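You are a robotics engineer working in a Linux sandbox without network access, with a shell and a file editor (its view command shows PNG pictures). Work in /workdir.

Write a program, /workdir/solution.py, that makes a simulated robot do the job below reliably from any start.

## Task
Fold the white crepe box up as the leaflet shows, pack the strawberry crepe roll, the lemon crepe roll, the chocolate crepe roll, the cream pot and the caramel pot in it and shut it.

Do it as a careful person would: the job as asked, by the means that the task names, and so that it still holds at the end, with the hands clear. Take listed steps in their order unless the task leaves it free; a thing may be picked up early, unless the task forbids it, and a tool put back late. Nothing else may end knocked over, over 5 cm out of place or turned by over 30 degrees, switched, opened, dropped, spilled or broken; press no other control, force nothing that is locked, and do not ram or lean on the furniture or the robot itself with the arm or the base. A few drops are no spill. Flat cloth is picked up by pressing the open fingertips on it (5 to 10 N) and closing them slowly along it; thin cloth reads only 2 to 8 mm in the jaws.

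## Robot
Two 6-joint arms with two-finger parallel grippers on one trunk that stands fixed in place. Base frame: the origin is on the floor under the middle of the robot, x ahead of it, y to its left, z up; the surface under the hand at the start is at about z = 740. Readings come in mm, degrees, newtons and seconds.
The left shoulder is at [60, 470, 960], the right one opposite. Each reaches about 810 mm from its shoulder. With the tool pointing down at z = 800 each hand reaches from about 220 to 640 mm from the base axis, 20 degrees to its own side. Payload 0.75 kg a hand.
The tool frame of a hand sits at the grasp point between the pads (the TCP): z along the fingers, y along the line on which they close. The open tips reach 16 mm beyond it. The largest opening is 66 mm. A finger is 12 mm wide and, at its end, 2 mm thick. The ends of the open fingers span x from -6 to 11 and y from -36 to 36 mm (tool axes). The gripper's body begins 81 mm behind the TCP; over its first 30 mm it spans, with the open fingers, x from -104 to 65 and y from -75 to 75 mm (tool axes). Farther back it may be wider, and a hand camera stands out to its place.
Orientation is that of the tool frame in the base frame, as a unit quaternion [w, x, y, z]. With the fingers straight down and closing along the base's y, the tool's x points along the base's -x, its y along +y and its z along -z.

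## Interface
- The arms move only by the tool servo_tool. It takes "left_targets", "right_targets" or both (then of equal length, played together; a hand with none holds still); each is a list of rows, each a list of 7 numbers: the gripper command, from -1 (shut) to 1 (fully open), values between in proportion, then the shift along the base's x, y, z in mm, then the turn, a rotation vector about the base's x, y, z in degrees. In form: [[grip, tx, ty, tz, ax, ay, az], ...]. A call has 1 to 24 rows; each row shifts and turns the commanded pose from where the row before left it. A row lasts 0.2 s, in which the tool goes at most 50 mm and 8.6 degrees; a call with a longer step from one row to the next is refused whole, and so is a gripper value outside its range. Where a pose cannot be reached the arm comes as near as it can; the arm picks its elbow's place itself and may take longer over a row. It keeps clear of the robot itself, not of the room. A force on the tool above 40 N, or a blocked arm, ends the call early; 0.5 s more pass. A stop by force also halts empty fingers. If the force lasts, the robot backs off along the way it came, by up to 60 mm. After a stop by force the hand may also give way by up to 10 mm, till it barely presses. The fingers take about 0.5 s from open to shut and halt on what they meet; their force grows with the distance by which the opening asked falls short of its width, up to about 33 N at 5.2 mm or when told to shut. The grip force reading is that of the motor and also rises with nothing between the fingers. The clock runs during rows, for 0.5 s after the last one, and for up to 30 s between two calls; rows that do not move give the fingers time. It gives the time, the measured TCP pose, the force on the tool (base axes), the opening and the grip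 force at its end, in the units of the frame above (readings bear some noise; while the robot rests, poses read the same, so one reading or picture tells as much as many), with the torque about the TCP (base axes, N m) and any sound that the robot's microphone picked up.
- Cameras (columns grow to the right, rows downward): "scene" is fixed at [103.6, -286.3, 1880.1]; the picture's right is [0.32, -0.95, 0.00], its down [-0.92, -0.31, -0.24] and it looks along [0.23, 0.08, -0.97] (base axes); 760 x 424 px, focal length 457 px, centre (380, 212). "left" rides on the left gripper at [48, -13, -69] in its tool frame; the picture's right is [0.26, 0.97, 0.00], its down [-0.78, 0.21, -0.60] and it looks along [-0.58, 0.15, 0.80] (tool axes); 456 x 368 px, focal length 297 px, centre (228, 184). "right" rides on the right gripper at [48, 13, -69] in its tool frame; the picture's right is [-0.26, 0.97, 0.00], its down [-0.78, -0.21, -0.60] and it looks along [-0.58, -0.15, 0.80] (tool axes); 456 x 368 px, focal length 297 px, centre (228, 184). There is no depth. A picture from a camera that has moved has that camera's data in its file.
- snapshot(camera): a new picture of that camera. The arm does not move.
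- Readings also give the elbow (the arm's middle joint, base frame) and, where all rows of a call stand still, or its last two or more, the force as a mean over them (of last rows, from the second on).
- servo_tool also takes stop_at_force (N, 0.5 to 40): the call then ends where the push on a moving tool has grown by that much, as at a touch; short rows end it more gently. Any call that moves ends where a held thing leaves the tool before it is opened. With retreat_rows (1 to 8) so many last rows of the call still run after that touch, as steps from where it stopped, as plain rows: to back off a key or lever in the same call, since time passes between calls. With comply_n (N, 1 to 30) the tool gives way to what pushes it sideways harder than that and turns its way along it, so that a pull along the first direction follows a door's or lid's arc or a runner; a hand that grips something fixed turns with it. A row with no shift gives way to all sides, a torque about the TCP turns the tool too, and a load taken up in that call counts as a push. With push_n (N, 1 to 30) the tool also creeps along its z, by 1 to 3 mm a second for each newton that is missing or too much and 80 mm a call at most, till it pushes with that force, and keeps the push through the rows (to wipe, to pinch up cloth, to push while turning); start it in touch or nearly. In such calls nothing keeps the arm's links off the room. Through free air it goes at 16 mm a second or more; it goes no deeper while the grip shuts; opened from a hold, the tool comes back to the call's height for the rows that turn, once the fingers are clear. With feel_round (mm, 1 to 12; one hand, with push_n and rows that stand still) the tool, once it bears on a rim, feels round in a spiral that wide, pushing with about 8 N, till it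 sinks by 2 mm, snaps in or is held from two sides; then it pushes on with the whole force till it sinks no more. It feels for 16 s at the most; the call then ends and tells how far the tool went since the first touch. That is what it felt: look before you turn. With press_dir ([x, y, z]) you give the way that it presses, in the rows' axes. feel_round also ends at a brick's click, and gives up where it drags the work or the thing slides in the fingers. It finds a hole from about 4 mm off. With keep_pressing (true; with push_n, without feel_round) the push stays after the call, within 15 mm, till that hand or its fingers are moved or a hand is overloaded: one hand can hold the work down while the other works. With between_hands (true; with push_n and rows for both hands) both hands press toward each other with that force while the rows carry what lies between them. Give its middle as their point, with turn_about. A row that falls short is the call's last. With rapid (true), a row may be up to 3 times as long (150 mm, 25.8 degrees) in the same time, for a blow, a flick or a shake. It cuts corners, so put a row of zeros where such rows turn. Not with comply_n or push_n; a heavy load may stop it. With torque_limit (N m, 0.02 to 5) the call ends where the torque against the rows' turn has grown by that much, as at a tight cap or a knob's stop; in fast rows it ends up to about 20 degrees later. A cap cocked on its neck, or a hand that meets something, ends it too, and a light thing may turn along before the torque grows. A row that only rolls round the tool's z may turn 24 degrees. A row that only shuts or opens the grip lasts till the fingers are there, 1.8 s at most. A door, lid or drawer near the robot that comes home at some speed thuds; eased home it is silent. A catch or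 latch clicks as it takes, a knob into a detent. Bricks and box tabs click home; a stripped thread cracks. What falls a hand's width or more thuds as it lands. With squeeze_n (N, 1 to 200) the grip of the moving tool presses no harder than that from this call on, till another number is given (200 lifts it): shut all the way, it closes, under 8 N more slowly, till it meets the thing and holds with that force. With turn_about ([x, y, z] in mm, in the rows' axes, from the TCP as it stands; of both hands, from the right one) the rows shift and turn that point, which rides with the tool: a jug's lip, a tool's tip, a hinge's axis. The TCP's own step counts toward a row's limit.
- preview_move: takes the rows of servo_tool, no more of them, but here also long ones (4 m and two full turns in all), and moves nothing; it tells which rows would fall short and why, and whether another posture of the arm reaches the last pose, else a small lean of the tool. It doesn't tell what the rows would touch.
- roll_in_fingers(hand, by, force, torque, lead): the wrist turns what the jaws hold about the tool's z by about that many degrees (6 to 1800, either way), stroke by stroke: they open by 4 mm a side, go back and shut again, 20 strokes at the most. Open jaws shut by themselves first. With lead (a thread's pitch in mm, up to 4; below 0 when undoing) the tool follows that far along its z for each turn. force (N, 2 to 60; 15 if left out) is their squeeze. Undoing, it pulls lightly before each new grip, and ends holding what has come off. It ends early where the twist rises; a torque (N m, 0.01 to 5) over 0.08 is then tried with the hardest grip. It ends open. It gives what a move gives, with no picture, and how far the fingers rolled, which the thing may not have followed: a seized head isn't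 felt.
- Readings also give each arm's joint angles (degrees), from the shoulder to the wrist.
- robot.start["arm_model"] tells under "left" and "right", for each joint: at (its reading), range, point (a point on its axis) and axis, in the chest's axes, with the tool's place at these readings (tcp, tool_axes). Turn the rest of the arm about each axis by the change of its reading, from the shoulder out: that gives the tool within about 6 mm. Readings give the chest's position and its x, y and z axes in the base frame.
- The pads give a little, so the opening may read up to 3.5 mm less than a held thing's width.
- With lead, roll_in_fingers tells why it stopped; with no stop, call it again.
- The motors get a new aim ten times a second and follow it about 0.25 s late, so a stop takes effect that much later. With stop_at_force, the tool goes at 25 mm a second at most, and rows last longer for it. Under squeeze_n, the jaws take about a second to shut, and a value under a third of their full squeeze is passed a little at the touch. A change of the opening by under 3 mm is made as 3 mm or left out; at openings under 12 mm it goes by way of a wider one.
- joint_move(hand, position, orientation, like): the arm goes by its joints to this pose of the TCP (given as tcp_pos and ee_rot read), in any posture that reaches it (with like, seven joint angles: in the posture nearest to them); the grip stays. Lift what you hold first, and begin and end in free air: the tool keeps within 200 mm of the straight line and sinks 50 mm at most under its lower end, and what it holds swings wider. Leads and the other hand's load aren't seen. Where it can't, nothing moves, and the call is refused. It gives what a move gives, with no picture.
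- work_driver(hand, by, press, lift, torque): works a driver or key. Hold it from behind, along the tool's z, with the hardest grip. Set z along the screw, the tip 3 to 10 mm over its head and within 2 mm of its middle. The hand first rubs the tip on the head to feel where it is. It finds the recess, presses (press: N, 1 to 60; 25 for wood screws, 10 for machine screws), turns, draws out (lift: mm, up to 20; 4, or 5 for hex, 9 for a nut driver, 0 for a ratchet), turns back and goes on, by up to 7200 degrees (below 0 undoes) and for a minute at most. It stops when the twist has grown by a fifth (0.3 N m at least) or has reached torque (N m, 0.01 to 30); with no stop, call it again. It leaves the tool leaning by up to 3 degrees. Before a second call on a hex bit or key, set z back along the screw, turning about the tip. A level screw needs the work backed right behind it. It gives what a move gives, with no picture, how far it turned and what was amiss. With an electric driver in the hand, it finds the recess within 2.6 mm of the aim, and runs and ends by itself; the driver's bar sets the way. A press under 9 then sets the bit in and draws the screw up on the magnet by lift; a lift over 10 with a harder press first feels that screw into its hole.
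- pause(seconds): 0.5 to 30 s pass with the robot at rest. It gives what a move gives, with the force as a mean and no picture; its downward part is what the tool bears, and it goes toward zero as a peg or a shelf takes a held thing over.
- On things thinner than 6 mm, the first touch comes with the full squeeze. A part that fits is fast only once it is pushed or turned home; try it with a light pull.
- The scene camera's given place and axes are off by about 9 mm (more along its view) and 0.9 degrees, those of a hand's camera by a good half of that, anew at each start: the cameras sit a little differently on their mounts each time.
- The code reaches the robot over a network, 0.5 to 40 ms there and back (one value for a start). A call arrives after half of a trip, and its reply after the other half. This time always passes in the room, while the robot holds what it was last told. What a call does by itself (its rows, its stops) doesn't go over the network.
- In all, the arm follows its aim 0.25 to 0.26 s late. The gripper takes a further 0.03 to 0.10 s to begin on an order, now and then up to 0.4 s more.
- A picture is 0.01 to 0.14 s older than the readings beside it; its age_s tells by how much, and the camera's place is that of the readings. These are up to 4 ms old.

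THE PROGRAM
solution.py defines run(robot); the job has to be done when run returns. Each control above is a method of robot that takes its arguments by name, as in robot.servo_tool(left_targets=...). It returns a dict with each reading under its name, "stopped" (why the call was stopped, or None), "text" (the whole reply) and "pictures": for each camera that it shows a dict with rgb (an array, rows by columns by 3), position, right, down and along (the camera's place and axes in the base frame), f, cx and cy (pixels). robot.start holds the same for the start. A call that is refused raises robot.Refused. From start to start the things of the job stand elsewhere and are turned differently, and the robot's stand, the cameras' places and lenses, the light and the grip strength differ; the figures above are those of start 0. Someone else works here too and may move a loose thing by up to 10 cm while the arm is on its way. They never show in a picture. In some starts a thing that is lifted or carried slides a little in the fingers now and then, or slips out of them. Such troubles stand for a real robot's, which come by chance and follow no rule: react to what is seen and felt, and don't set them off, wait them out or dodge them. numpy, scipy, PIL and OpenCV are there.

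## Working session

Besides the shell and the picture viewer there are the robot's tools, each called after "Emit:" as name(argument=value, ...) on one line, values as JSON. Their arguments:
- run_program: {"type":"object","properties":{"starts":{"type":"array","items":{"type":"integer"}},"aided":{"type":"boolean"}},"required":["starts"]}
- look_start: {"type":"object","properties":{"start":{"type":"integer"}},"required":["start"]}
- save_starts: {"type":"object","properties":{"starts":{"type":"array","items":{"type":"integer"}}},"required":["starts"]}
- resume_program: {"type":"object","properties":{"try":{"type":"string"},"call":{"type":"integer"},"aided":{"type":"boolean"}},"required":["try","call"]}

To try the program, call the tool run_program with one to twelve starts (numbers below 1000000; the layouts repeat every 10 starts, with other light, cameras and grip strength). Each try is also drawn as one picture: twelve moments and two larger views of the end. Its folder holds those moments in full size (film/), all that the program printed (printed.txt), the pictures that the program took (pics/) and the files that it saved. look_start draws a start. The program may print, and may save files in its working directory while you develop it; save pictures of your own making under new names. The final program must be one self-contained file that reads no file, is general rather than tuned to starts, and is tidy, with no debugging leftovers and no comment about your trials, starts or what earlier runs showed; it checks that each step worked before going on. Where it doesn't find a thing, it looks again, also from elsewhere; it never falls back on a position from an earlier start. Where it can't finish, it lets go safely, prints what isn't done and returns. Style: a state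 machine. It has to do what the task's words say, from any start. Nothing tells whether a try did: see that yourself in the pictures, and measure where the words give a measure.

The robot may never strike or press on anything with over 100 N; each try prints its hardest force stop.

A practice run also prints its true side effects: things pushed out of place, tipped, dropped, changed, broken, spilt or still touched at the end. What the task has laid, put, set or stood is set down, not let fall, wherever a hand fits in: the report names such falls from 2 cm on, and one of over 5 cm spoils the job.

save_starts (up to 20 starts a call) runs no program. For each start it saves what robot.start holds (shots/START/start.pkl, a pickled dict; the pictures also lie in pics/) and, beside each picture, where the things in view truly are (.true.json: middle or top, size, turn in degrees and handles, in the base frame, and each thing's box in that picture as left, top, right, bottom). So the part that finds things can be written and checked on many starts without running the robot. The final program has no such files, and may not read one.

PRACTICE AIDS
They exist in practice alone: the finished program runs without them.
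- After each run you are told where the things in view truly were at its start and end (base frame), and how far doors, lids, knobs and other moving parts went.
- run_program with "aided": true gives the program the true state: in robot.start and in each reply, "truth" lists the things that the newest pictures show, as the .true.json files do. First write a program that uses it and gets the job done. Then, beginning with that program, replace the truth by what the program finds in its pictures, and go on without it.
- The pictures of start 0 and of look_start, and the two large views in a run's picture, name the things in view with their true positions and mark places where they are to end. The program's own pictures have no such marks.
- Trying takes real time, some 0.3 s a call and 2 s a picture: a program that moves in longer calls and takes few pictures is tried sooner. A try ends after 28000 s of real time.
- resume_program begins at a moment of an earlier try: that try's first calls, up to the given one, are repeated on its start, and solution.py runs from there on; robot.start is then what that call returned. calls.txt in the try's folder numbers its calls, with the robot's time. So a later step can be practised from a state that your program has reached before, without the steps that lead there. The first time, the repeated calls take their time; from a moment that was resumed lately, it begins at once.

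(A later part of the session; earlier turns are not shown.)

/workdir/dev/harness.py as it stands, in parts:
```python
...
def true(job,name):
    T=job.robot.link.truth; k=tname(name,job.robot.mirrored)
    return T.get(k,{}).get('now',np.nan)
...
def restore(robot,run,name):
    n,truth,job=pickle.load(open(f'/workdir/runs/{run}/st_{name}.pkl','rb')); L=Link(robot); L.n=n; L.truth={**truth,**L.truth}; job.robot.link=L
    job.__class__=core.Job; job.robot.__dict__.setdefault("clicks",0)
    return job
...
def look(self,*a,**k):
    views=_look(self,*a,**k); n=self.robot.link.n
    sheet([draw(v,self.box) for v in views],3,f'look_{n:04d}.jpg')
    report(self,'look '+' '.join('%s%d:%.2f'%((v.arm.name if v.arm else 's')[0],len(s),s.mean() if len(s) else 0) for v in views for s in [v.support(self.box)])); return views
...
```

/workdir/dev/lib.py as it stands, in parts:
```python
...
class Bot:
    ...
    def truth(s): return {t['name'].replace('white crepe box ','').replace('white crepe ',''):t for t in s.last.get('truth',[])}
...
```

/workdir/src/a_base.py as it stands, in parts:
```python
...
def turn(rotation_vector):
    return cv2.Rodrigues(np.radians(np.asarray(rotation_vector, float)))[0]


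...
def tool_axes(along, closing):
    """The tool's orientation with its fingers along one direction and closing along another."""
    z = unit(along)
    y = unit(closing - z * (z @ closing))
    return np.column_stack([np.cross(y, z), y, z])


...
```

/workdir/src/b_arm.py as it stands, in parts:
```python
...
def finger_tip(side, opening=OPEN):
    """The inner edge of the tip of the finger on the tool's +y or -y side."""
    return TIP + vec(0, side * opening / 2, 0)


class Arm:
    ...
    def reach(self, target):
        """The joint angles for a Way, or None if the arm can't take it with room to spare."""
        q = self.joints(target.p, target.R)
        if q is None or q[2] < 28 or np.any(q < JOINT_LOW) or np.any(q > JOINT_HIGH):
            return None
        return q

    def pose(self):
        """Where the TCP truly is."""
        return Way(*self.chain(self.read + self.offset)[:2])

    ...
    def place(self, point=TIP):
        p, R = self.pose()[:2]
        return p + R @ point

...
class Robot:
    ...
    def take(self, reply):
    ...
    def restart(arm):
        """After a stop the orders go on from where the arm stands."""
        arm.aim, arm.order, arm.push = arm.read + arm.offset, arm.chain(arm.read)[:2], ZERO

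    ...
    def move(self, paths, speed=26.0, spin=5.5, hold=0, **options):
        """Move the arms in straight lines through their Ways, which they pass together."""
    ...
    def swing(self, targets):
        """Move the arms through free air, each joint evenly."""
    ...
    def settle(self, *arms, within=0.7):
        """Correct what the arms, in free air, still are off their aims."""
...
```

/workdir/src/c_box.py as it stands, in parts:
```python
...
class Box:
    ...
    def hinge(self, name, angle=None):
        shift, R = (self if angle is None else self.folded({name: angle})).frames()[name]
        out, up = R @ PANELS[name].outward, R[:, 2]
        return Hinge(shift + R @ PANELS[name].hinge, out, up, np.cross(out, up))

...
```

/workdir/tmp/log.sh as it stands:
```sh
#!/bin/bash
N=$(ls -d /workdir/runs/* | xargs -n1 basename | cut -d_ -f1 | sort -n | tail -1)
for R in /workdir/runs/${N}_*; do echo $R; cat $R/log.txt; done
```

```bash
cd /workdir; tmp/log.sh | cut -c1-230
```

```text
/workdir/runs/090_start3
[477 t829] look r44:1.00 box [376.3  91.2   6.4] [373.0, 92.0, 742.0] -174.0  front=90/90 rim=83/81 inner=102/98 flap=35/34 sN=86/89 feN=90/90 beN=89/85 wN=95/95 sF=85/89 feF=92/90 beF=91/82
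[479 t830] look r47:1.00 box [376.7  91.5   6.4] [373.0, 92.0, 742.0] -174.0  front=90/90 rim=83/81 inner=102/98 flap=34/34 sN=86/89 feN=90/90 beN=89/85 wN=95/95 sF=85/89 feF=92/90 beF=91/82
[483] landed inset 18 bend 122 r at [ 415.6 -284.2  742.4] err [-3.3 -0.5  0.2] F [-7.2 -5.5 20.7] ex [  1.5   0.3 -11.9] op 65.3 flap=34.0
[484] hem 60 r at [ 414.6 -272.9  742.9] err [-2.8 -2.7  0.7] F [-8.5 -5.8 22.5] ex [  3.9   2.6 -19. ] op 39.7 flap=56.5
[485] hem 90 r at [ 413.7 -267.   747.7] err [-3.1 -2.   0.7] F [-10.4  -7.4  23.5] ex [  4.4   2.5 -19.6] op 29.4 flap=88.4
[486] hem 130 r at [ 413.  -258.   747.8] err [-2.8 -1.9  0.6] F [-7.8 -6.8 20.4] ex [  2.8   1.4 -20. ] op 11.8 flap=133.4
[487] flat r at [ 413.3 -259.8  748.6] err [-2.7 -2.2  1. ] F [ 3.2  3.1 11.1] ex [  3.7   2.3 -19.8] op 16.0 flap=121.3
[490 t849] look r36:0.97 box [376.9  94.7   6.9] [374.0, 96.0, 742.0] -173.0  front=90/90 rim=83/81 inner=102/98 flap=67/67 sN=86/89 feN=90/90 beN=89/85 wN=95/95 sF=85/89 feF=92/90 beF=91/82
[498 t865] look s329:0.69 box [356.5   8.6   2.3] [355.0, 11.0, 741.0] -178.0  front=92/90 rim=83/80 inner=102/98 flap=68/66 sN=86/89 feN=90/90 beN=90/85 wN=94/95 sF=90/89 feF=92/90 beF=91/82
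[500 t868] look r65:0.75 box [358.4  10.3   2.4] [355.0, 11.0, 741.0] -178.0  front=92/90 rim=83/80 inner=102/98 flap=68/66 sN=86/89 feN=90/90 beN=90/85 wN=94/95 sF=89/89 feF=92/90 beF=91/82
[504] foot r at [ 483.  -276.8  742.3] err [-3.9 -2.3  0. ] F [ 3.9  1.7 13.9] ex [  3.8   1.8 -18.6] op 58.2 wF=0.2
[505] outer r at [ 483.7 -276.3  742.2] err [-3.  -1.7  0.5] F [-10.1  -4.3  20.8] ex [  1.2   0.6 -15.2] op 57.0 wF=0.2
   heights 742.4 739.6 tilt 2.1
[508] landed 742.3 740.3 r at [ 485.  -275.3  741.3] err [-1.8 -0.8  0.2] F [ 1.6  0.8 29.8] ex [ -2.1  -1.1 -19.6] op 57.9 wF=0.2
[509] squeezed gap 53.4 r at [ 483.3 -275.4  741.6] err [-1.1 -0.8  0.2] F [ 5.5  0.8 18.9] ex [ -6.9  -1.6 -19.4] op 55.0 wF=0.8
[510] rolled 6 r at [ 483.2 -275.6  744.1] err [-1.9 -1.  -0.1] F [ 9.2  2.7 21.2] ex [  3.7   3.5 -32.7] op 54.7 wF=7.3
[511] rolled 12 r at [ 482.7 -275.7  747.2] err [-2.1 -1.   0.1] F [10.5  1.9 20. ] ex [ -3.3   0.2 -23.9] op 54.4 wF=13.7
[512] rolled 20 r at [ 476.3 -275.9  748.7] err [-7.1 -1.2 -2. ] F [ 2.7  0.8 24.8] ex [  5.2   3.1 -32.2] op 40.3 wF=0.2
[516 t886] look r67:0.74 box [360.6  10.7   2.8] [357.0, 12.0, 742.0] -177.0  front=92/90 rim=83/80 inner=102/98 flap=68/66 sN=86/89 feN=90/90 beN=90/85 wN=94/95 sF=90/89 feF=92/90 beF=92/82 wF=3/0
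[520] foot r at [ 486.9 -275.6  742.2] err [-4.  -2.3 -0.3] F [ 3.7  1.5 15.8] ex [  6.3   3.  -21.7] op 58.6 wF=0.1
[521] outer r at [ 487.9 -275.7  741.9] err [-2.9 -2.4 -0.1] F [-13.   -5.4  22.6] ex [  3.9   1.9 -18.5] op 57.0 wF=0.1
   heights 742.2 739.4 tilt 1.7
[524] landed 742.2 740.3 r at [ 488.7 -275.4  741.2] err [-2.2 -2.1 -0.1] F [ 5.9  2.1 33.6] ex [  1.5   0.9 -25.4] op 58.2 wF=0.2
[525] squeezed gap 53.4 r at [ 486.8 -275.7  741.8] err [-1.6 -2.2  0.6] F [12.9  2.9 18. ] ex [ -1.    1.5 -26.5] op 56.6 wF=0.6
[526] rolled 6 r at [ 486.9 -275.7  744.2] err [-3.1 -2.4  0. ] F [ 9.1  1.7 21.8] ex [  4.1   3.9 -31.8] op 56.3 wF=7.5
[527] rolled 12 r at [ 480.9 -275.8  745.7] err [-8.6 -2.5 -1.4] F [ 2.2 -1.1 25.2] ex [ 13.2   7.  -39.3] op 41.0 wF=0.2
[531 t904] look r67:0.74 box [361.9  10.7   3.1] [359.0, 12.0, 742.0] -177.0  front=92/90 rim=83/80 inner=102/98 flap=68/66 sN=86/89 feN=90/90 beN=90/85 wN=94/95 sF=89/89 feF=92/90 beF=94/82 wF=4/0
[535] foot r at [ 490.1 -276.3  742.3] err [-3.6 -3.6 -0.1] F [ 4.1  1.3 15.9] ex [  7.4   4.  -23.1] op 58.2 wF=0.2
[536] outer r at [ 491.6 -275.9  741.8] err [-2.1 -3.2 -0.1] F [-14.   -4.7  25.9] ex [  6.3   3.5 -23. ] op 56.6 wF=0.2
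   heights 742.4 739.2 tilt 1.9
[539] landed 742.2 740.1 r at [ 492.  -274.1  741.2] err [-1.7 -1.5 -0.1] F [-0.2 -1.3 30.7] ex [  0.5   0.3 -22.7] op 57.9 wF=0.2
[540] squeezed gap 53.4 r at [ 491.  -274.4  741.5] err [-0.2 -1.6  0.2] F [13.4  4.1 21.5] ex [ -5.6  -0.6 -22. ] op 55.7 wF=0.9
[541] rolled 6 r at [ 490.7 -274.5  744.2] err [-1.6 -1.7  0.1] F [13.   3.8 19.4] ex [ -1.    1.4 -26.8] op 55.7 wF=7.9
[542] rolled 12 r at [ 490.4 -274.7  747.1] err [-1.5 -1.9  0.1] F [12.7  3.3 21.2] ex [  3.1   3.5 -30.4] op 55.0 wF=14.9
[543] rolled 20 r at [ 483.2 -275.2  748.7] err [-7.4 -2.4 -1.9] F [ 4.9  1.7 22.4] ex [  8.    4.9 -30.6] op 40.6 wF=0.2
[547 t922] look r69:0.74 box [364.2  11.8   3.5] [361.0, 13.0, 742.0] -177.0  front=92/90 rim=83/80 inner=102/98 flap=68/66 sN=86/89 feN=90/90 beN=90/85 wN=94/95 sF=89/89 feF=92/90 beF=94/82 wF=4/0
[549] foot r at [ 494.8 -274.7  742.3] err [-3.5 -4.2 -0.3] F [ 3.1  0.9 16.8] ex [  6.    3.5 -21.1] op 58.9 wF=0.2
[550] outer r at [ 495.9 -274.4  741.8] err [-2.3 -3.9 -0.2] F [-13.2  -5.9  25.2] ex [  4.8   2.9 -20.3] op 57.3 wF=0.2
   heights 742.3 739.3 tilt 1.6
[553] landed 742.1 740.3 r at [ 495.7 -273.5  741.2] err [-2.5 -3.  -0.2] F [ 3.4  0.5 33.8] ex [  0.6   0.7 -23.9] op 58.2 wF=0.2
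[554] squeezed gap 53.4 r at [ 495.1 -273.4  741.6] err [-0.7 -2.8  0.4] F [12.2  3.7 20.8] ex [ -4.7   0.  -22.4] op 57.3 wF=0.8
[555] rolled 6 r at [ 494.9 -273.6  744.3] err [-2.7 -3.1  0.1] F [10.2  2.3 22.3] ex [  2.6   3.4 -29.7] op 57.0 wF=7.8
[556] rolled 12 r at [ 488.9 -273.6  745.7] err [-8.3 -3.1 -1.5] F [-2.4 -2.1 26.9] ex [ 10.8   6.3 -34.7] op 41.9 wF=0.3
[560 t939] look r66:0.73 box [366.2  11.6   3.9] [362.0, 13.0, 741.0] -176.0  front=92/90 rim=83/80 inner=102/98 flap=68/66 sN=86/89 feN=90/90 beN=90/85 wN=94/95 sF=88/89 feF=92/90 beF=95/82 wF=4/0
[564] foot r at [ 497.3 -269.7  742.6] err [-4.7  0.2  0. ] F [ 3.3  0.4 17.8] ex [  0.1  -0.5 -13.7] op 58.6 wF=0.2
[565] outer r at [ 498.4 -269.4  741.5] err [-3.6  0.5 -0.5] F [-10.9  -5.3  22.9] ex [ -1.2  -1.  -13. ] op 57.0 wF=0.2
   heights 742.4 739.3 tilt 1.6
[568] landed 742.5 740.6 r at [ 498.5 -269.9  741.6] err [-3.6 -0.1  0.2] F [-7.8 -4.3 31.1] ex [ -0.   -0.4 -19.1] op 58.2 wF=0.2
[569] squeezed gap 53.4 r at [ 497.7 -269.6  741.5] err [-1.9  0.4 -0.2] F [13.1  3.4 18.8] ex [ -8.1  -2.5 -17.8] op 57.3 wF=0.8
[570] rolled 6 r at [ 497.6 -269.9  744.4] err [-3.8  0.  -0.2] F [10.2  2.4 22.4] ex [ -0.4   1.1 -25.1] op 57.0 wF=7.7
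[571] rolled 12 r at [ 492.  -270.1  745.8] err [-9.  -0.2 -1.7] F [-0.4 -2.6 27.7] ex [  6.6   3.4 -29.6] op 41.9 wF=0.3
[575 t957] look r68:0.75 box [368.1  12.    4.1] [364.0, 13.0, 742.0] -176.0  front=92/90 rim=83/80 inner=102/98 flap=68/66 sN=86/89 feN=90/90 beN=90/85 wN=94/95 sF=86/89 feF=92/90 beF=95/82 wF=5/0
[578] foot r at [ 500.2 -269.9  742.4] err [-5.  -1.1 -0.3] F [ 4.8  2.3 17.3] ex [  2.9   0.9 -16.5] op 59.2 wF=0.1
[579] outer r at [ 501.7 -269.2  741.3] err [-3.4 -0.4 -0.9] F [-13.5  -5.2  25.2] ex [ -0.1  -0.5 -13.1] op 57.6 wF=1.6
   heights 742.1 739.1 tilt 1.4
[582] landed 742.1 740.8 r at [ 501.6 -269.6  741.4] err [-3.6 -0.7 -0.1] F [ 6.1  2.2 31.7] ex [ -3.1  -1.8 -16.6] op 58.6 wF=1.6
[583] squeezed gap 53.4 r at [ 500.9 -269.7  741.8] err [-1.8 -0.6  0.3] F [13.5  3.6 21.1] ex [ -5.6  -1.3 -20.6] op 57.9 wF=1.9
[584] rolled 6 r at [ 500.8 -269.7  744.5] err [-4.  -0.8  0. ] F [ 7.9  2.  24.1] ex [  1.9   2.  -28.9] op 57.9 wF=9.0
[585] rolled 12 r at [ 494.7 -269.6  745.7] err [-9.8 -0.7 -1.7] F [ 0.  -0.8 30.7] ex [  8.7   4.2 -33.3] op 41.9 wF=0.5
[589 t975] look r68:0.72 box [369.7  12.2   4.5] [366.0, 14.0, 742.0] -176.0  front=92/90 rim=83/80 inner=102/98 flap=68/66 sN=86/89 feN=90/90 beN=90/85 wN=94/95 sF=86/89 feF=92/90 beF=95/82 wF=5/0
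[591 t976] look r113:0.69 box [369.4  12.1   4.6] [366.0, 14.0, 742.0] -176.0  front=92/90 rim=84/80 inner=102/98 flap=68/66 sN=86/89 feN=90/90 beN=90/85 wN=94/95 sF=86/89 feF=92/90 beF=95/82 wF=5/0
[595] landed inset 17 bend 152 r at [ 505.3 -267.2  742.1] err [ 0.7  0.8 -0.1] F [-5.3 -3.4 20.2] ex [  4.4   2.1 -19.6] op 65.9 wF=0.5
[596] hem 60 r at [ 493.5 -268.1  742.5] err [2.7 0.9 0.3] F [8.4 3.5 9.6] ex [ -6.2  -2.6 -11. ] op 37.4 wF=0.1
[597] hem 90 r at [ 488.8 -269.1  748.1] err [3.2 0.4 1.1] F [10.3  4.3  9.9] ex [ -3.9  -1.3 -10.4] op 29.1 wF=0.1
[598] hem 130 r at [ 480.5 -270.1  748.9] err [3.7 0.1 1.8] F [ 4.7  2.5 19.5] ex [-1.7  0.3 -9.5] op 15.4 wF=0.1
[599] hem 152 r at [ 476.9 -270.7  745. ] err [ 3.  -0.3  0.2] F [ 2.5  0.7 20.4] ex [ -1.8  -0.2 -14.3] op 4.8 wF=0.2
[600] flat r at [ 477.  -270.8  745. ] err [ 3.3 -0.4  0.4] F [ 1.3 -0.1 22.3] ex [ -1.2   0.2 -15. ] op 4.8 wF=0.2
[603 t998] look r92:0.64 box [368.1  10.2   4.8] [364.0, 12.0, 742.0] -175.0  front=92/90 rim=84/80 inner=102/98 flap=68/66 sN=86/89 feN=90/90 beN=90/85 wN=94/95 sF=85/89 feF=93/90 beF=95/82 wF=33/0
[605 t1000] look r130:0.58 box [367.9   9.3   5.1] [364.0, 12.0, 742.0] -175.0  front=92/90 rim=84/80 inner=103/98 flap=68/66 sN=86/89 feN=90/90 beN=90/85 wN=94/95 sF=86/89 feF=94/90 beF=94/82 wF=29/0
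[609] landed inset 23 bend 157 r at [ 499.1 -270.5  742.1] err [-0.4 -0.2 -0.1] F [-7.1 -3.4 23. ] ex [  3.9   1.8 -17.5] op 65.9 wF=-0.0
[610] hem 60 r at [ 493.6 -270.9  742.6] err [4.3 0.2 0.4] F [11.3  2.9 10.6] ex [ -2.4  -0.5 -17.3] op 47.0 wF=0.2
[611] hem 90 r at [ 486.2 -272.4  748.7] err [ 2.4 -0.8  0.7] F [ 6.5  1.3 12.4] ex [  1.9   1.7 -15.8] op 35.5 wF=0.2
[612] hem 130 r at [ 477.2 -273.3  750.2] err [ 3.5 -0.8  1.3] F [ 2.3  0.5 20.3] ex [  0.1   1.  -17.2] op 19.5 wF=0.2
[613] hem 157 r at [ 473.9 -273.9  747.5] err [ 4.5 -1.   2. ] F [ 3.  -0.2 20.3] ex [  1.5   1.7 -24.2] op 10.9 wF=0.2
[614] flat r at [ 474.1 -273.9  747.6] err [ 4.8 -1.   2.3] F [ 3.   0.7 20.6] ex [  2.7   2.3 -25.2] op 11.2 wF=0.3
[617 t1021] look r84:0.66 box [365.2  10.3   5.4] [364.0, 12.0, 742.0] -176.0  front=92/90 rim=84/80 inner=103/98 flap=68/66 sN=86/89 feN=90/90 beN=90/85 wN=94/95 sF=94/89 feF=94/90 beF=94/82 wF=40/0
SAVED ready call 617
```

```bash
cd /workdir; grep -v "^\[" runs/089_start3/log.txt | cut -c1-170 | head -40; cat dev/exp_slip.py | head -60
```

```text
TRIAL 7 3 2.4 24
   0 op 57.3 gf 6.5 foot [453.2 742.5] outer [510.4 739.9] w 0.7 overlap 3.8 ex [ -1.7   0.4 -23.7]
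   5 op 57.0 gf 5.9 foot [453.4 742.3] outer [510.3 744.2] w 6.4 overlap 3.8 ex [  2.3   2.2 -26.9]
   9 op 47.0 gf 2.8 foot [453.6 742.3] outer [500.4 746.8] w 0.8 overlap -3.0 ex [  7.9   4.1 -30.7]
TRIAL 11 3 2.4 24
   0 op 54.1 gf 9.6 foot [456.  742.5] outer [510.1 740.5] w 1.4 overlap 3.7 ex [ -6.8  -1.6 -19. ]
   5 op 54.1 gf 9.5 foot [455.6 742.4] outer [509.6 744.5] w 6.8 overlap 3.8 ex [  2.1   2.8 -29.8]
   9 op 53.8 gf 9.1 foot [455.7 742.5] outer [509.1 748.5] w 12.0 overlap 3.7 ex [ -1.7   0.8 -24.8]
   12 op 53.4 gf 8.5 foot [455.7 742.6] outer [508.4 751.4] w 15.8 overlap 3.6 ex [ -0.3   1.5 -27.2]
   wait op 53.4 gf 10.0 foot [455.6 742.7] outer [508.3 751.5] w 15.8 overlap 3.5 ex [ -0.2   1.6 -27.2]
TRIAL 16 3 2.4 24
   0 op 56.3 gf 15.7 foot [444.5 742.4] outer [500.8 740. ] w 3.0 overlap 5.5 ex [ -3.9  -0.2 -19.5]
   5 op 56.0 gf 14.6 foot [444.3 742.7] outer [500.3 744.5] w 8.8 overlap 5.3 ex [  4.2   3.6 -29.1]
   9 op 55.7 gf 14.0 foot [444.5 742.8] outer [499.9 748.6] w 14.0 overlap 5.0 ex [  4.2   3.6 -29.8]
   12 op 55.4 gf 16.0 foot [444.6 742.5] outer [499.3 751.4] w 17.9 overlap 5.1 ex [  1.3   2.1 -25.9]
   wait op 55.4 gf 16.3 foot [444.6 742.7] outer [499.3 751.5] w 17.9 overlap 5.0 ex [  1.4   2.2 -26. ]
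!! 535 ['stopped in row 2 (right hand): the force on the tool passed its limit at 40 N (the readings are from after the stop); the commanded pose is now the measured one'
Traceback (most recent call last):
  File "/workdir/dev/harness.py", line 63, in run
    try: f(robot)
         ~^^^^^^^
  File "solution.py", line 36, in run
    r.move({R:at(0,held,3,wide)},squeeze_n=200); r.move({R:at(0,wide,60,wide)})
    ~~~~~~^^^^^^^^^^^^^^^^^^^^^^^^^^^^^^^^^^^^^
  File "/workdir/src/b_arm.py", line 238, in move
    self.play({arm: path + path[-1:] * hold for arm, path in steps.items()}, **options)
    ~~~~~~~~~^^^^^^^^^^^^^^^^^^^^^^^^^^^^^^^^^^^^^^^^^^^^^^^^^^^^^^^^^^^^^^^^^^^^^^^^^^
  File "/workdir/src/b_arm.py", line 212, in play
    raise Trouble(f'the move was stopped: {why}')
core.Trouble: the move was stopped: stopped in row 2 (right hand): the force on the tool passed its limit at 40 N (the readings are from after the stop); the commanded po

from harness import *
def trial(j,arm,name,along,L,S,drop,inset,leans,wait=0,press=18,look=True):
    r=j.robot; gap=L+inset; tilt=atan2(drop,gap)
    def at(lean, opening=gap, height=-1.0, grip=None, push=None):
        flat = j.box.hinge(name, 0)
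        foot = flat.origin + flat.axis * along - flat.out * inset + flat.up * (CARD / 2 + height)
        axes = turn(flat.axis * (lean - tilt)) @ tool_axes(-flat.up, flat.out * flip)
        return way(foot, axes, finger_tip(-flip, opening), grip, push)
    ok=[]
    for flip in (1,-1):
        q=[arm.reach(at(0)),arm.reach(at(40))]
        if all(x is not None for x in q): ok.append((abs(q[0][5]),flip))
    flip=min(ok)[1]; W=min(66,gap+5)
    r.swing({arm:at(0,W,70,W)}); j.look(arm,shift=5)
    r.move({arm: at(0, W, 9)}, speed=15); r.settle(arm); push=-press*EZ
    r.move({arm: at(0, W, push=push)}, speed=3)
    def st(tag): print('   ',tag,'F',arm.force,'op-gap %.1f'%(arm.opening-gap),'tips z',arm.place(finger_tip(-flip,arm.opening))[2].round(1),arm.place(finger_tip(flip,arm.opening))[2].round(1),'th',true(j,name))
    print(sname(name),flip,(S,drop,inset,press)); st('landed')
    r.move({arm: at(0, grip=0, push=push)}, hold=10, squeeze_n=S); held=arm.opening; st('firm')
    try:
      for lean in leans:
        r.move({arm:at(lean,held,push=push)},squeeze_n=S,spin=3); th=true(j,name)
        print('  %d:%.1f(%.1f,%.1f,H%.0f)'%(lean,th,740+L*sin(th)-arm.place(finger_tip(flip,arm.opening))[2],arm.opening-gap,arm.force@j.box.hinge(name,0).out),end='')
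        if th<lean-8: break
      else:
        for _ in range(wait):
            r.wait(20); r.move({arm:at(lean,held,push=push)},squeeze_n=S); th=true(j,name)
            print('  w:%.1f(%.1f,%.1f)'%(th,740+L*sin(th)-arm.place(finger_tip(flip,arm.opening))[2],arm.opening-gap),end='')
    except Trouble: pass
    print(); r.move({arm:at(lean,arm.opening,4)},hold=1); r.move({arm:at(lean,66,5,66)},hold=1,squeeze_n=200); r.move({arm:at(0,66,80,66)}); j.box[name]=true(j,name); print('   SET',j.box[name])
```

```bash
cd /workdir; cat > solution.py <<'E'
import sys; sys.path.insert(0,'/workdir/dev')
from harness import *
@experiment
def run(robot):
    j=restore(robot,'090_start3','ready'); r=j.robot; L,R=r.arms; box=j.box; robot0=robot; robot=r; arm=R
    r.link.n=500; r.take(robot0.start)
    for a in r.arms: r.restart(a); a.sense[:]=0; a.grip=a.opening
    box['wing',FAR]=0; box.pose[:2]=357,10; box.pose[5]=2.4
    name=('wing',FAR); along=30; span=43.4; inset=10; gap=53.4; wide=60; top=CARD/2-1
    def at(lean, opening=gap, height=0.0, grip=None, push=None):
        flat = j.box.hinge(name, 0)
        foot = flat.origin + flat.axis * along + flat.out * (- inset) + flat.up * (top + height)
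        axes = turn(flat.axis * (lean - tilt)) @ tool_axes(-flat.up, flat.out * flip)
        return way(foot, axes, finger_tip(-flip, opening), grip, push)
    tilt=1.9; flip=1
    if R.reach(at(0)) is None or abs(R.reach(at(0))[5]-R.aim[5])>90: flip=-1
    r.swing({R:at(0,wide,60,wide)})
    out=box.hinge(name,0).out
    for sq,inw,dip,down in ((16,4,0,24),(11,4,0,24),(16,4,2,24),(11,4,2,24),(22,4,2,24),(9,4,2,24),(16,-4,0,24),(16,4,0,24)):
        j.look(R,shift=3); box.pose[0]=r.link.truth['box']['centre'][0]+2
        push=-down*EZ-inw*out
        r.move({R:at(0,wide,9,wide)},speed=15,squeeze_n=200); r.settle(R)
        r.move({R:at(0,wide,push=-down*EZ)},speed=2.5)
        r.move({R:at(0,grip=gap-12,push=push)},speed=1.3,hold=5,squeeze_n=sq)
        held=R.opening; print('TRIAL',sq,inw,dip,down)
        def rep(t):
            o=R.place(finger_tip(flip,R.opening)); f=R.place(finger_tip(-flip,R.opening)); w=true(j,name)
            print('  ',t,'op',R.opening,'gf',r.link.last['right_grasp_force'],'foot',f[[0,2]],'outer',o[[0,2]],'w',w,'overlap %.1f'%(741.6+43.4*sin(w)+1.6*cos(w)-o[2]),'F',R.force)
        rep(0)
        if dip: r.move({R:at(-dip,held,dip*.8,push=push*.8)},hold=1); rep('dip')
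        for lean in (5,8,10,11.5):
            r.move({R:at(lean,held,push=push)}); rep(lean)
            if true(j,name)<2 or true(j,name)>14: break
        if true(j,name)>2: r.move({R:at(0,held,push=push*.5)},spin=4)
        r.move({R:at(0,R.opening,3)}); r.move({R:at(0,held,4,wide)},squeeze_n=200); r.move({R:at(0,wide,60,wide)})
E
```

```text
(no output)
```

Emit:
resume_program(try="090_start3", call=500, aided=true)

```text
start 3: the program ran to its end; ended at 990 s after 112 calls; force stops 0; side effects: none; picture: runs/091_start3/film.png
truly, at the start (base frame, mm): white crepe box middle [446.0, 94.0, 741.0], turned -174.0 degrees; strawberry crepe roll middle [510.0, 460.0, 750.0], turned 2.0 degrees; white crepe box inside top [446.0, 93.0, 743.0], turned -174.0 degrees; lemon crepe roll middle [376.0, 347.0, 750.0], turned 18.0 degrees; chocolate crepe roll middle [641.0, -338.0, 750.0], turned 161.0 degrees; cream pot middle [482.0, -394.0, 750.0], turned 10.0 degrees; caramel pot middle [545.0, -498.0, 750.0], turned -169.0 degrees; white crepe box right side middle [319.0, 81.0, 741.0], turned to 0.0 degrees (shut 90.0, open 0.0); white crepe box right back ear middle [332.0, -51.0, 741.0], turned to 0.0 degrees (shut 90.0, open 0.0); white crepe box right lid wing middle [356.0, -181.0, 741.0], turned to 0.0 degrees (shut 90.0, open 0.0); white crepe box right front ear middle [305.0, 213.0, 741.0], turned to -0.0 degrees (shut 90.0, open 0.0); white crepe box back wall middle [460.0, -38.0, 741.0], turned to -0.0 degrees (shut 90.0, open 0.0); white crepe box front wall middle [433.0, 227.0, 741.0], turned to -0.0 degrees (shut 90.0, open 0.0); white crepe box lid middle [473.0, -166.0, 741.0], turned to 0.0 degrees (shut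 90.0, open 0.0); white crepe box wall top middle [430.0, 257.0, 741.0], turned to -0.0 degrees (shut 90.0, open 0.0); white crepe box inner wall middle [427.0, 286.0, 741.0], turned to 0.0 degrees (shut 90.0, open 0.0)
truly, at the end (base frame, mm): white crepe box middle [335.0, 28.0, 742.0], turned 175.0 degrees; strawberry crepe roll middle [510.0, 460.0, 750.0], turned 2.0 degrees; white crepe box inside top [335.0, 26.0, 743.0], turned 175.0 degrees; lemon crepe roll middle [366.0, 381.0, 750.0], turned 0.0 degrees; chocolate crepe roll middle [641.0, -338.0, 750.0], turned 161.0 degrees; caramel pot middle [545.0, -498.0, 750.0], turned -169.0 degrees; white crepe box left lid wing middle [429.0, -247.0, 742.0], turned to 1.4 degrees (shut 90.0, open 0.0); white crepe box lid middle [312.0, -233.0, 741.0], turned to 0.0 degrees (shut 90.0, open 0.0); white crepe box lid flap middle [302.0, -343.0, 762.0], turned to 65.9 degrees (shut 90.0, open 0.0); white crepe box left back ear middle [398.0, -86.0, 769.0], turned to 82.4 degrees (shut 90.0, open 0.0); white crepe box back wall middle [323.0, -105.0, 742.0], turned to -0.0 degrees (shut 90.0, open 0.0); white crepe box right lid wing middle [216.0, -228.0, 763.0], turned to 94.8 degrees (shut 90.0, open 0.0); white crepe box right back ear middle [253.0, -71.0, 769.0], turned to 85.0 degrees (shut 90.0, open 0.0); white crepe box left side middle [437.0, 19.0, 768.0], turned to 88.7 degrees (shut 90.0, open 0.0); white crepe box wall top middle [344.0, 131.0, 795.0], turned to 80.4 degrees (shut 90.0, open 0.0); white crepe box front wall middle [344.0, 134.0, 768.0], turned to 89.5 degrees (shut 90.0, open 0.0)
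truly, parts that move: white crepe box right side turns from 90 (shut) to 0 (open) degrees: 0 at the start, 0 to 88.7 on the way, 88.7 at the end; white crepe box right back ear turns from 90 (shut) to 0 (open) degrees: 0 at the start, 0 to 85.2 on the way, 85 at the end; white crepe box right lid wing turns from 90 (shut) to 0 (open) degrees: 0 at the start, 0 to 95 on the way, 94.8 at the end; white crepe box right front ear turns from 90 (shut) to 0 (open) degrees: -0 at the start, -0 to -0 on the way, -0 at the end; white crepe box back wall turns from 90 (shut) to 0 (open) degrees: -0 at the start, -0.2 to -0 on the way, -0 at the end; white crepe box front wall turns from 90 (shut) to 0 (open) degrees: -0 at the start, -0 to 89.5 on the way, 89.5 at the end; white crepe box lid turns from 90 (shut) to 0 (open) degrees: 0 at the start, 0 to 0.2 on the way, 0 at the end; white crepe box wall top turns from 90 (shut) to 0 (open) degrees: -0 at the start, -0 to 80.6 on the way, 80.4 at the end
```

```bash
cd /workdir; tmp/log.sh | grep -v "^\[" | cut -c1-170
```

```text
/workdir/runs/091_start3
TRIAL 16 4 0 24
   0 op 57.6 gf 15.1 foot [452.9 742.5] outer [510.4 740.4] w 1.1 overlap 3.6 F [10.1  1.3 18.5]
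   5 op 57.6 gf 14.6 foot [453.1 742.3] outer [510.6 744.5] w 6.7 overlap 3.7 F [ 6.5  0.5 21.9]
   8 op 57.3 gf 13.6 foot [453.1 742.3] outer [510.1 747.7] w 10.6 overlap 3.5 F [ 5.   0.1 23.8]
   10 op 57.3 gf 13.5 foot [453.2 742.3] outer [510.  749.4] w 12.1 overlap 2.8 F [ 4.4  0.1 25.4]
   11.5 op 42.2 gf 1.2 foot [456.1 742.5] outer [497.8 748.6] w 0.2 overlap -5.2 F [-2.6 -1.2 27.6]
TRIAL 11 4 0 24
   0 op 57.9 gf 8.5 foot [456.7 742.4] outer [514.5 740.4] w 0.8 overlap 3.4 F [ 9.3  0.7 20.1]
   5 op 57.9 gf 9.9 foot [456.7 742.3] outer [514.4 744.7] w 6.8 overlap 3.6 F [ 7.8 -0.2 22.8]
   8 op 57.6 gf 8.6 foot [456.6 742.6] outer [513.8 748. ] w 10.6 overlap 3.2 F [ 9.4  0.5 20.7]
   10 op 45.4 gf 0.7 foot [457.6 742.5] outer [502.6 747.9] w 0.2 overlap -4.5 F [ 2.1 -1.9 24.6]
TRIAL 16 4 2 24
   0 op 55.0 gf 16.2 foot [461.7 742.4] outer [516.6 740.7] w 1.1 overlap 3.3 F [10.5  1.3 18.9]
   dip op 45.1 gf 13.6 foot [470.  742.5] outer [514.9 739.7] w 0.2 overlap 3.7 F [ 3.  -1.3 18.9]
   5 op 44.2 gf 10.6 foot [468.9 742.5] outer [513.  745.1] w 7.2 overlap 3.5 F [12.5  2.9 18.7]
   8 op 44.2 gf 9.5 foot [469.2 742.5] outer [513.1 747.1] w 9.9 overlap 3.5 F [12.4  3.1 20.2]
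   10 op 44.2 gf 9.4 foot [468.9 742.5] outer [512.6 748.8] w 12.1 overlap 3.5 F [11.5  2.2 19.7]
   11.5 op 44.2 gf 9.4 foot [468.8 742.6] outer [512.4 749.8] w 13.3 overlap 3.3 F [12.7  3.1 18.2]
TRIAL 11 4 2 24
   0 op 56.3 gf 9.4 foot [447.5 742.4] outer [503.8 740.3] w 2.1 overlap 4.5 F [11.3  1.3 18.4]
   dip op 43.8 gf 9.2 foot [459.2 742.5] outer [502.9 739.6] w 1.2 overlap 4.5 F [ 0.5 -2.1 19.6]
   5 op 42.9 gf 9.2 foot [458.  742.6] outer [500.9 744.9] w 7.7 overlap 4.1 F [12.9  1.8 19.3]
   8 op 42.9 gf 9.2 foot [458.1 742.5] outer [500.8 747. ] w 10.5 overlap 4.1 F [13.2  2.5 17.7]
   10 op 42.9 gf 8.9 foot [457.2 742.8] outer [499.7 748.6] w 12.3 overlap 3.8 F [13.5  3.2 17.5]
   11.5 op 42.6 gf 9.0 foot [455.7 742.5] outer [497.7 749.3] w 13.6 overlap 4.1 F [13.   3.9 16.3]
!! 554 ['stopped in row 2 (right hand): the held thing left the tool; the commanded pose is now the measured one']
TRIAL 22 4 2 24
   0 op 59.5 gf 19.8 foot [431.9 742.5] outer [491.3 740.3] w 1.8 overlap 4.3 F [11.3  1.8 19.4]
   dip op 42.2 gf 4.2 foot [446.  742.9] outer [488.1 739.9] w 1.4 overlap 4.4 F [-1.5 -2.9 19.7]
   5 op 42.2 gf 4.1 foot [444.3 742.5] outer [486.5 744.7] w 6.9 overlap 3.7 F [11.7  2.2 18.6]
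   8 op 42.2 gf 4.4 foot [444.  742.7] outer [485.9 747. ] w 8.6 overlap 2.6 F [13.4  3.2 16.8]
!! 567 ['stopped in row 1 (right hand): the held thing left the tool; the commanded pose is now the measured one']
   10 op 40.0 gf 0.2 foot [443.8 742.3] outer [483.4 747.6] w 0.1 overlap -4.4 F [-0.9 -2.6 13. ]
TRIAL 9 4 2 24
   0 op 54.7 gf 6.0 foot [426.4 742.7] outer [481.  740.8] w 0.7 overlap 2.9 F [11.4  2.7 15.7]
   dip op 43.5 gf 3.4 foot [436.2 742.9] outer [479.5 739.9] w 0.0 overlap 3.3 F [ 2.1 -2.6 16. ]
   5 op 42.6 gf 8.2 foot [433.3 742.5] outer [475.8 744.3] w 6.2 overlap 3.5 F [11.5  2.3 16.4]
   8 op 42.6 gf 8.2 foot [433.2 742.4] outer [475.6 746.5] w 8.9 overlap 3.4 F [12.   2.4 14.7]
   10 op 42.6 gf 8.2 foot [432.7 742.6] outer [474.9 748.2] w 10.9 overlap 3.2 F [12.5  2.5 15.7]
   11.5 op 42.6 gf 7.6 foot [432.2 742.8] outer [474.2 749.4] w 12.5 overlap 3.1 F [12.1  2.3 15.1]
TRIAL 16 -4 0 24
   0 op 56.3 gf 14.1 foot [413.3 742.3] outer [469.5 740.4] w 2.1 overlap 4.4 F [ 0.5  0.  20.5]
   5 op 56.3 gf 13.9 foot [413.2 742.5] outer [469.4 745. ] w 7.9 overlap 4.1 F [ 0.7  0.6 20.7]
   8 op 56.0 gf 15.7 foot [413.2 742.7] outer [468.8 748.3] w 12.0 overlap 3.9 F [ 0.1  1.6 20.3]
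   10 op 55.7 gf 15.2 foot [413.3 742.6] outer [468.4 749.9] w 14.2 overlap 3.9 F [ 0.3  1.2 21.6]
TRIAL 16 4 0 24
   0 op 55.7 gf 16.3 foot [403.2 742.8] outer [458.8 741. ] w 2.8 overlap 4.3 F [10.9  1.7 18.9]
   5 op 55.7 gf 14.4 foot [403.1 742.8] outer [458.6 745.4] w 8.3 overlap 4.1 F [10.   2.8 18.3]
   8 op 55.4 gf 14.1 foot [403.3 742.6] outer [458.3 748.1] w 12.2 overlap 4.3 F [11.3  3.8 19.5]
   10 op 55.4 gf 13.1 foot [403.3 742.8] outer [458.1 750.1] w 14.6 overlap 4.0 F [ 8.8  1.1 23.2]
```

```bash
cd /workdir; cat > solution.py <<'E'
import sys; sys.path.insert(0,'/workdir/dev')
from harness import *
@experiment
def run(robot):
    j=restore(robot,'090_start3','ready'); r=j.robot; L,R=r.arms; box=j.box; robot0=robot; robot=r; arm=R
    r.link.n=500; r.take(robot0.start)
    for a in r.arms: r.restart(a); a.sense[:]=0; a.grip=a.opening
    box['wing',FAR]=0; box.pose[:2]=357,10; box.pose[5]=2.4
    name=('wing',FAR); along=30; span=43.4; inset=10; gap=53.4; wide=62; top=CARD/2-1; side=0
    def at(lean, opening=gap, height=0.0, grip=None, push=None):
        flat = j.box.hinge(name, 0)
        foot = flat.origin + flat.axis * along + flat.out * (- inset) + flat.up * (top + height+6*abs(sin(side)))
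        axes = turn(flat.axis * (lean - tilt)) @ turn(flat.out*side) @ tool_axes(-flat.up, flat.out * flip)
        return way(foot, axes, finger_tip(-flip, opening), grip, push)
    tilt=1.9; flip=1
    if R.reach(at(0)) is None or abs(R.reach(at(0))[5]-R.aim[5])>90: flip=-1
    r.swing({R:at(0,wide,60,wide)})
    out=box.hinge(name,0).out
    def rep(t):
        o=R.place(finger_tip(flip,R.opening)); f=R.place(finger_tip(-flip,R.opening)); w=true(j,name)
        print('  ',t,'op',R.opening,'gf',r.link.last['right_grasp_force'],'foot',f[[0,2]],'outer',o[[0,2]],'w',w,'overlap %.1f'%(741.6+43.4*sin(w)+1.6*cos(w)-o[2]+6*abs(sin(side))),'F',R.force)
    for sq,inw,side,down,two in ((26,4,0,27,0),(16,0,20,24,0),(16,0,8,24,0),(16,-4,0,24,0),(16,0,0,24,1)):
        j.look(R,shift=3); box.pose[0]=r.link.truth['box']['centre'][0]+3
        if true(j,name)>.4:
            flat=box.hinge(name,0); w=at(0,0,0,0); w=w._replace(p=w.p+out*35)
            r.move({R:w._replace(p=w.p+EZ*8)},speed=15); r.move({R:w._replace(push=-8*EZ)},speed=3); r.move({R:w._replace(p=w.p+EZ*12)})
        push=-down*EZ-inw*out
        r.move({R:at(0,wide,9,wide)},speed=15,squeeze_n=200); r.settle(R)
        r.move({R:at(0,wide,push=-down*EZ)},speed=2.5)
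        print('TRIAL',sq,inw,side,down,two); rep('landed')
        r.move({R:at(0,grip=gap-12,push=push)},speed=1.3,hold=5,squeeze_n=sq)
        held=R.opening
        rep(0)
        if two:
            r.move({R:at(5,held,push=push)}); rep(5)
            r.move({R:at(5,held,grip=held+4,push=push)},hold=1); rep('open')
            r.move({R:at(0,held,grip=held+4,push=push)}); rep('back')
            r.move({R:at(0,grip=gap-12,push=push)},speed=1.3,hold=4); held=R.opening; rep('again')
        for lean in (5,8,10,11.5,14,17,20):
            r.move({R:at(lean,held,push=push)}); rep(lean)
            if true(j,name)<2 or (true(j,name)>14 and not two): break
        if true(j,name)>2: r.move({R:at(0,held,push=push*.5)},spin=4)
        r.move({R:at(0,R.opening,3)}); r.move({R:at(0,held,4,wide)},squeeze_n=200); r.move({R:at(0,wide,60,wide)})
E
```

```text
(no output)
```

Emit:
resume_program(try="090_start3", call=500, aided=true)

```text
start 3: the program ran to its end; ended at 875 s after 7 calls; force stops 1, the hardest at 40 N; side effects: none; picture: runs/092_start3/film.png
truly, at the start (base frame, mm): white crepe box middle [446.0, 94.0, 741.0], turned -174.0 degrees; strawberry crepe roll middle [510.0, 460.0, 750.0], turned 2.0 degrees; white crepe box inside top [446.0, 93.0, 743.0], turned -174.0 degrees; lemon crepe roll middle [376.0, 347.0, 750.0], turned 18.0 degrees; chocolate crepe roll middle [641.0, -338.0, 750.0], turned 161.0 degrees; cream pot middle [482.0, -394.0, 750.0], turned 10.0 degrees; caramel pot middle [545.0, -498.0, 750.0], turned -169.0 degrees; white crepe box right side middle [319.0, 81.0, 741.0], turned to 0.0 degrees (shut 90.0, open 0.0); white crepe box right back ear middle [332.0, -51.0, 741.0], turned to 0.0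 degrees (shut 90.0, open 0.0); white crepe box right lid wing middle [356.0, -181.0, 741.0], turned to 0.0 degrees (shut 90.0, open 0.0); white crepe box right front ear middle [305.0, 213.0, 741.0], turned to -0.0 degrees (shut 90.0, open 0.0); white crepe box back wall middle [460.0, -38.0, 741.0], turned to -0.0 degrees (shut 90.0, open 0.0); white crepe box front wall middle [433.0, 227.0, 741.0], turned to -0.0 degrees (shut 90.0, open 0.0); white crepe box lid middle [473.0, -166.0, 741.0], turned to 0.0 degrees (shut 90.0, open 0.0); white crepe box wall top middle [430.0, 257.0, 741.0], turned to -0.0 degrees (shut 90.0, open 0.0); white crepe box inner wall middle [427.0, 286.0, 741.0], turned to 0.0 degrees (shut 90.0, open 0.0)
truly, at the end (base frame, mm): white crepe box middle [355.0, 12.0, 742.0], turned -179.0 degrees; strawberry crepe roll middle [510.0, 460.0, 750.0], turned 2.0 degrees; white crepe box inside top [355.0, 10.0, 743.0], turned -179.0 degrees; lemon crepe roll middle [366.0, 381.0, 750.0], turned 0.0 degrees; chocolate crepe roll middle [641.0, -338.0, 750.0], turned 161.0 degrees; caramel pot middle [545.0, -498.0, 750.0], turned -169.0 degrees; white crepe box left lid wing middle [480.0, -250.0, 743.0], turned to 3.5 degrees (shut 90.0, open 0.0); white crepe box lid middle [361.0, -249.0, 741.0], turned to 0.2 degrees (shut 90.0, open 0.0); white crepe box lid flap middle [364.0, -360.0, 762.0], turned to 66.0 degrees (shut 90.0, open 0.0); white crepe box left back ear middle [430.0, -93.0, 769.0], turned to 82.4 degrees (shut 90.0, open 0.0); white crepe box back wall middle [358.0, -121.0, 742.0], turned to -0.3 degrees (shut 90.0, open 0.0); white crepe box right lid wing middle [266.0, -255.0, 763.0], turned to 94.9 degrees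 (shut 90.0, open 0.0); white crepe box right back ear middle [285.0, -96.0, 769.0], turned to 85.1 degrees (shut 90.0, open 0.0); white crepe box left side middle [457.0, 15.0, 768.0], turned to 88.7 degrees (shut 90.0, open 0.0); white crepe box wall top middle [352.0, 116.0, 795.0], turned to 80.5 degrees (shut 90.0, open 0.0); white crepe box right side middle [253.0, 9.0, 768.0], turned to 88.7 degrees (shut 90.0, open 0.0)
truly, parts that move: white crepe box right side turns from 90 (shut) to 0 (open) degrees: 0 at the start, 0 to 88.7 on the way, 88.7 at the end; white crepe box right back ear turns from 90 (shut) to 0 (open) degrees: 0 at the start, 0 to 85.1 on the way, 85.1 at the end; white crepe box right lid wing turns from 90 (shut) to 0 (open) degrees: 0 at the start, 0 to 95 on the way, 94.9 at the end; white crepe box right front ear turns from 90 (shut) to 0 (open) degrees: -0 at the start, -0 to -0 on the way, -0 at the end; white crepe box back wall turns from 90 (shut) to 0 (open) degrees: -0 at the start, -0.3 to -0 on the way, -0.3 at the end; white crepe box front wall turns from 90 (shut) to 0 (open) degrees: -0 at the start, -0 to 89.5 on the way, 89.5 at the end; white crepe box lid turns from 90 (shut) to 0 (open) degrees: 0 at the start, 0 to 0.2 on the way, 0.2 at the end; white crepe box wall top turns from 90 (shut) to 0 (open) degrees: -0 at the start, -0 to 80.5 on the way, 80.5 at the end
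ABORTED
```

```bash
cd /workdir; tmp/log.sh | grep -v "^\[" | cut -c1-170
```

```text
/workdir/runs/092_start3
TRIAL 26 4 0 27 0
   landed op 62.1 gf 0.0 foot [453.6 742.1] outer [515.6 739.1] w 0.2 overlap 4.2 F [-3.9 -2.3 34.2]
!! 507 ['stopped in row 5 (right hand): the force on the tool passed its limit at 40 N (the readings are from after the stop); the commanded pose is now the measured one'
Traceback (most recent call last):
  File "/workdir/dev/harness.py", line 63, in run
    try: f(robot)
         ~^^^^^^^
  File "solution.py", line 31, in run
    r.move({R:at(0,grip=gap-12,push=push)},speed=1.3,hold=5,squeeze_n=sq)
    ~~~~~~^^^^^^^^^^^^^^^^^^^^^^^^^^^^^^^^^^^^^^^^^^^^^^^^^^^^^^^^^^^^^^^
  File "/workdir/src/b_arm.py", line 238, in move
    self.play({arm: path + path[-1:] * hold for arm, path in steps.items()}, **options)
    ~~~~~~~~~^^^^^^^^^^^^^^^^^^^^^^^^^^^^^^^^^^^^^^^^^^^^^^^^^^^^^^^^^^^^^^^^^^^^^^^^^^
  File "/workdir/src/b_arm.py", line 212, in play
    raise Trouble(f'the move was stopped: {why}')
core.Trouble: the move was stopped: stopped in row 5 (right hand): the force on the tool passed its limit at 40 N (the readings are from after the stop); the commanded po
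```

```bash
cd /workdir; sed -i 's/((26,4,0,27,0),(16,0,20,24,0),(16,0,8,24,0),(16,-4,0,24,0),(16,0,0,24,1))/((25,2,0,21,0),(16,0,20,21,0),(16,0,8,21,0),(16,-4,0,21,0),(16,0,0,21,1))/' solution.py
```

```text
(no output)
```

Emit:
resume_program(try="090_start3", call=500, aided=true)

```text
start 3: the program ran to its end; ended at 874 s after 7 calls; force stops 1, the hardest at 40 N; side effects: none; picture: runs/093_start3/film.png
truly, at the start (base frame, mm): white crepe box middle [446.0, 94.0, 741.0], turned -174.0 degrees; strawberry crepe roll middle [510.0, 460.0, 750.0], turned 2.0 degrees; white crepe box inside top [446.0, 93.0, 743.0], turned -174.0 degrees; lemon crepe roll middle [376.0, 347.0, 750.0], turned 18.0 degrees; chocolate crepe roll middle [641.0, -338.0, 750.0], turned 161.0 degrees; cream pot middle [482.0, -394.0, 750.0], turned 10.0 degrees; caramel pot middle [545.0, -498.0, 750.0], turned -169.0 degrees; white crepe box right side middle [319.0, 81.0, 741.0], turned to 0.0 degrees (shut 90.0, open 0.0); white crepe box right back ear middle [332.0, -51.0, 741.0], turned to 0.0 degrees (shut 90.0, open 0.0); white crepe box right lid wing middle [356.0, -181.0, 741.0], turned to 0.0 degrees (shut 90.0, open 0.0); white crepe box right front ear middle [305.0, 213.0, 741.0], turned to -0.0 degrees (shut 90.0, open 0.0); white crepe box back wall middle [460.0, -38.0, 741.0], turned to -0.0 degrees (shut 90.0, open 0.0); white crepe box front wall middle [433.0, 227.0, 741.0], turned to -0.0 degrees (shut 90.0, open 0.0); white crepe box lid middle [473.0, -166.0, 741.0], turned to 0.0 degrees (shut 90.0, open 0.0); white crepe box wall top middle [430.0, 257.0, 741.0], turned to -0.0 degrees (shut 90.0, open 0.0); white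 crepe box inner wall middle [427.0, 286.0, 741.0], turned to 0.0 degrees (shut 90.0, open 0.0)
truly, at the end (base frame, mm): white crepe box middle [355.0, 11.0, 742.0], turned -178.0 degrees; strawberry crepe roll middle [510.0, 460.0, 750.0], turned 2.0 degrees; white crepe box inside top [355.0, 10.0, 743.0], turned -178.0 degrees; lemon crepe roll middle [366.0, 381.0, 750.0], turned 0.0 degrees; chocolate crepe roll middle [641.0, -338.0, 750.0], turned 161.0 degrees; caramel pot middle [545.0, -498.0, 750.0], turned -169.0 degrees; white crepe box left lid wing middle [483.0, -249.0, 742.0], turned to 0.7 degrees (shut 90.0, open 0.0); white crepe box lid middle [365.0, -250.0, 741.0], turned to 0.0 degrees (shut 90.0, open 0.0); white crepe box lid flap middle [369.0, -360.0, 762.0], turned to 66.1 degrees (shut 90.0, open 0.0); white crepe box left back ear middle [432.0, -93.0, 769.0], turned to 82.4 degrees (shut 90.0, open 0.0); white crepe box back wall middle [360.0, -122.0, 742.0], turned to -0.0 degrees (shut 90.0, open 0.0); white crepe box right lid wing middle [270.0, -257.0, 763.0], turned to 95.0 degrees (shut 90.0, open 0.0); white crepe box right back ear middle [286.0, -97.0, 769.0], turned to 85.1 degrees (shut 90.0, open 0.0); white crepe box left side middle [457.0, 15.0, 768.0], turned to 88.7 degrees (shut 90.0, open 0.0); white crepe box wall top middle [352.0, 115.0, 795.0], turned to 80.5 degrees (shut 90.0, open 0.0); white crepe box right side middle [253.0, 8.0, 768.0], turned to 88.7 degrees (shut 90.0, open 0.0)
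truly, parts that move: white crepe box right side turns from 90 (shut) to 0 (open) degrees: 0 at the start, 0 to 88.7 on the way, 88.7 at the end; white crepe box right back ear turns from 90 (shut) to 0 (open) degrees: 0 at the start, 0 to 85.1 on the way, 85.1 at the end; white crepe box right lid wing turns from 90 (shut) to 0 (open) degrees: 0 at the start, 0 to 95 on the way, 95 at the end; white crepe box right front ear turns from 90 (shut) to 0 (open) degrees: -0 at the start, -0 to -0 on the way, -0 at the end; white crepe box back wall turns from 90 (shut) to 0 (open) degrees: -0 at the start, -0 to -0 on the way, -0 at the end; white crepe box front wall turns from 90 (shut) to 0 (open) degrees: -0 at the start, -0 to 89.5 on the way, 89.5 at the end; white crepe box lid turns from 90 (shut) to 0 (open) degrees: 0 at the start, 0 to 0 on the way, 0 at the end; white crepe box wall top turns from 90 (shut) to 0 (open) degrees: -0 at the start, -0 to 80.5 on the way, 80.5 at the end
ABORTED
```

```bash
cd /workdir; tmp/log.sh | grep -v "^\[" | cut -c1-170
```

```text
/workdir/runs/093_start3
TRIAL 25 2 0 21 0
   landed op 61.8 gf 0.0 foot [453.  742.1] outer [514.7 739.1] w 0.2 overlap 4.2 F [-3.3 -1.7 31.2]
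!! 507 ['stopped in row 2 (right hand): the force on the tool passed its limit at 40 N (the readings are from after the stop); the commanded pose is now the measured one'
Traceback (most recent call last):
  File "/workdir/dev/harness.py", line 63, in run
    try: f(robot)
         ~^^^^^^^
  File "solution.py", line 31, in run
    r.move({R:at(0,grip=gap-12,push=push)},speed=1.3,hold=5,squeeze_n=sq)
    ~~~~~~^^^^^^^^^^^^^^^^^^^^^^^^^^^^^^^^^^^^^^^^^^^^^^^^^^^^^^^^^^^^^^^
  File "/workdir/src/b_arm.py", line 238, in move
    self.play({arm: path + path[-1:] * hold for arm, path in steps.items()}, **options)
    ~~~~~~~~~^^^^^^^^^^^^^^^^^^^^^^^^^^^^^^^^^^^^^^^^^^^^^^^^^^^^^^^^^^^^^^^^^^^^^^^^^^
  File "/workdir/src/b_arm.py", line 212, in play
    raise Trouble(f'the move was stopped: {why}')
core.Trouble: the move was stopped: stopped in row 2 (right hand): the force on the tool passed its limit at 40 N (the readings are from after the stop); the commanded po
```

```bash
cd /workdir; python3 - <<'E'
s=open('solution.py').read()
s=s.replace("tilt=1.9;","tilt=1.2;").replace("wide=62","wide=61")
a=s.index("        push=-down*EZ"); b=s.index("        r.move({R:at(0,R.opening,3)})")
body=s[a:b]
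s=s[:a]+"        try:\n"+''.join('  '+l+'\n' for l in body.splitlines())+"        except Trouble as e: print('   trouble',str(e)[:70]); held=R.opening\n"+s[b:]
open('solution.py','w').write(s)
E
```

```text
(no output)
```

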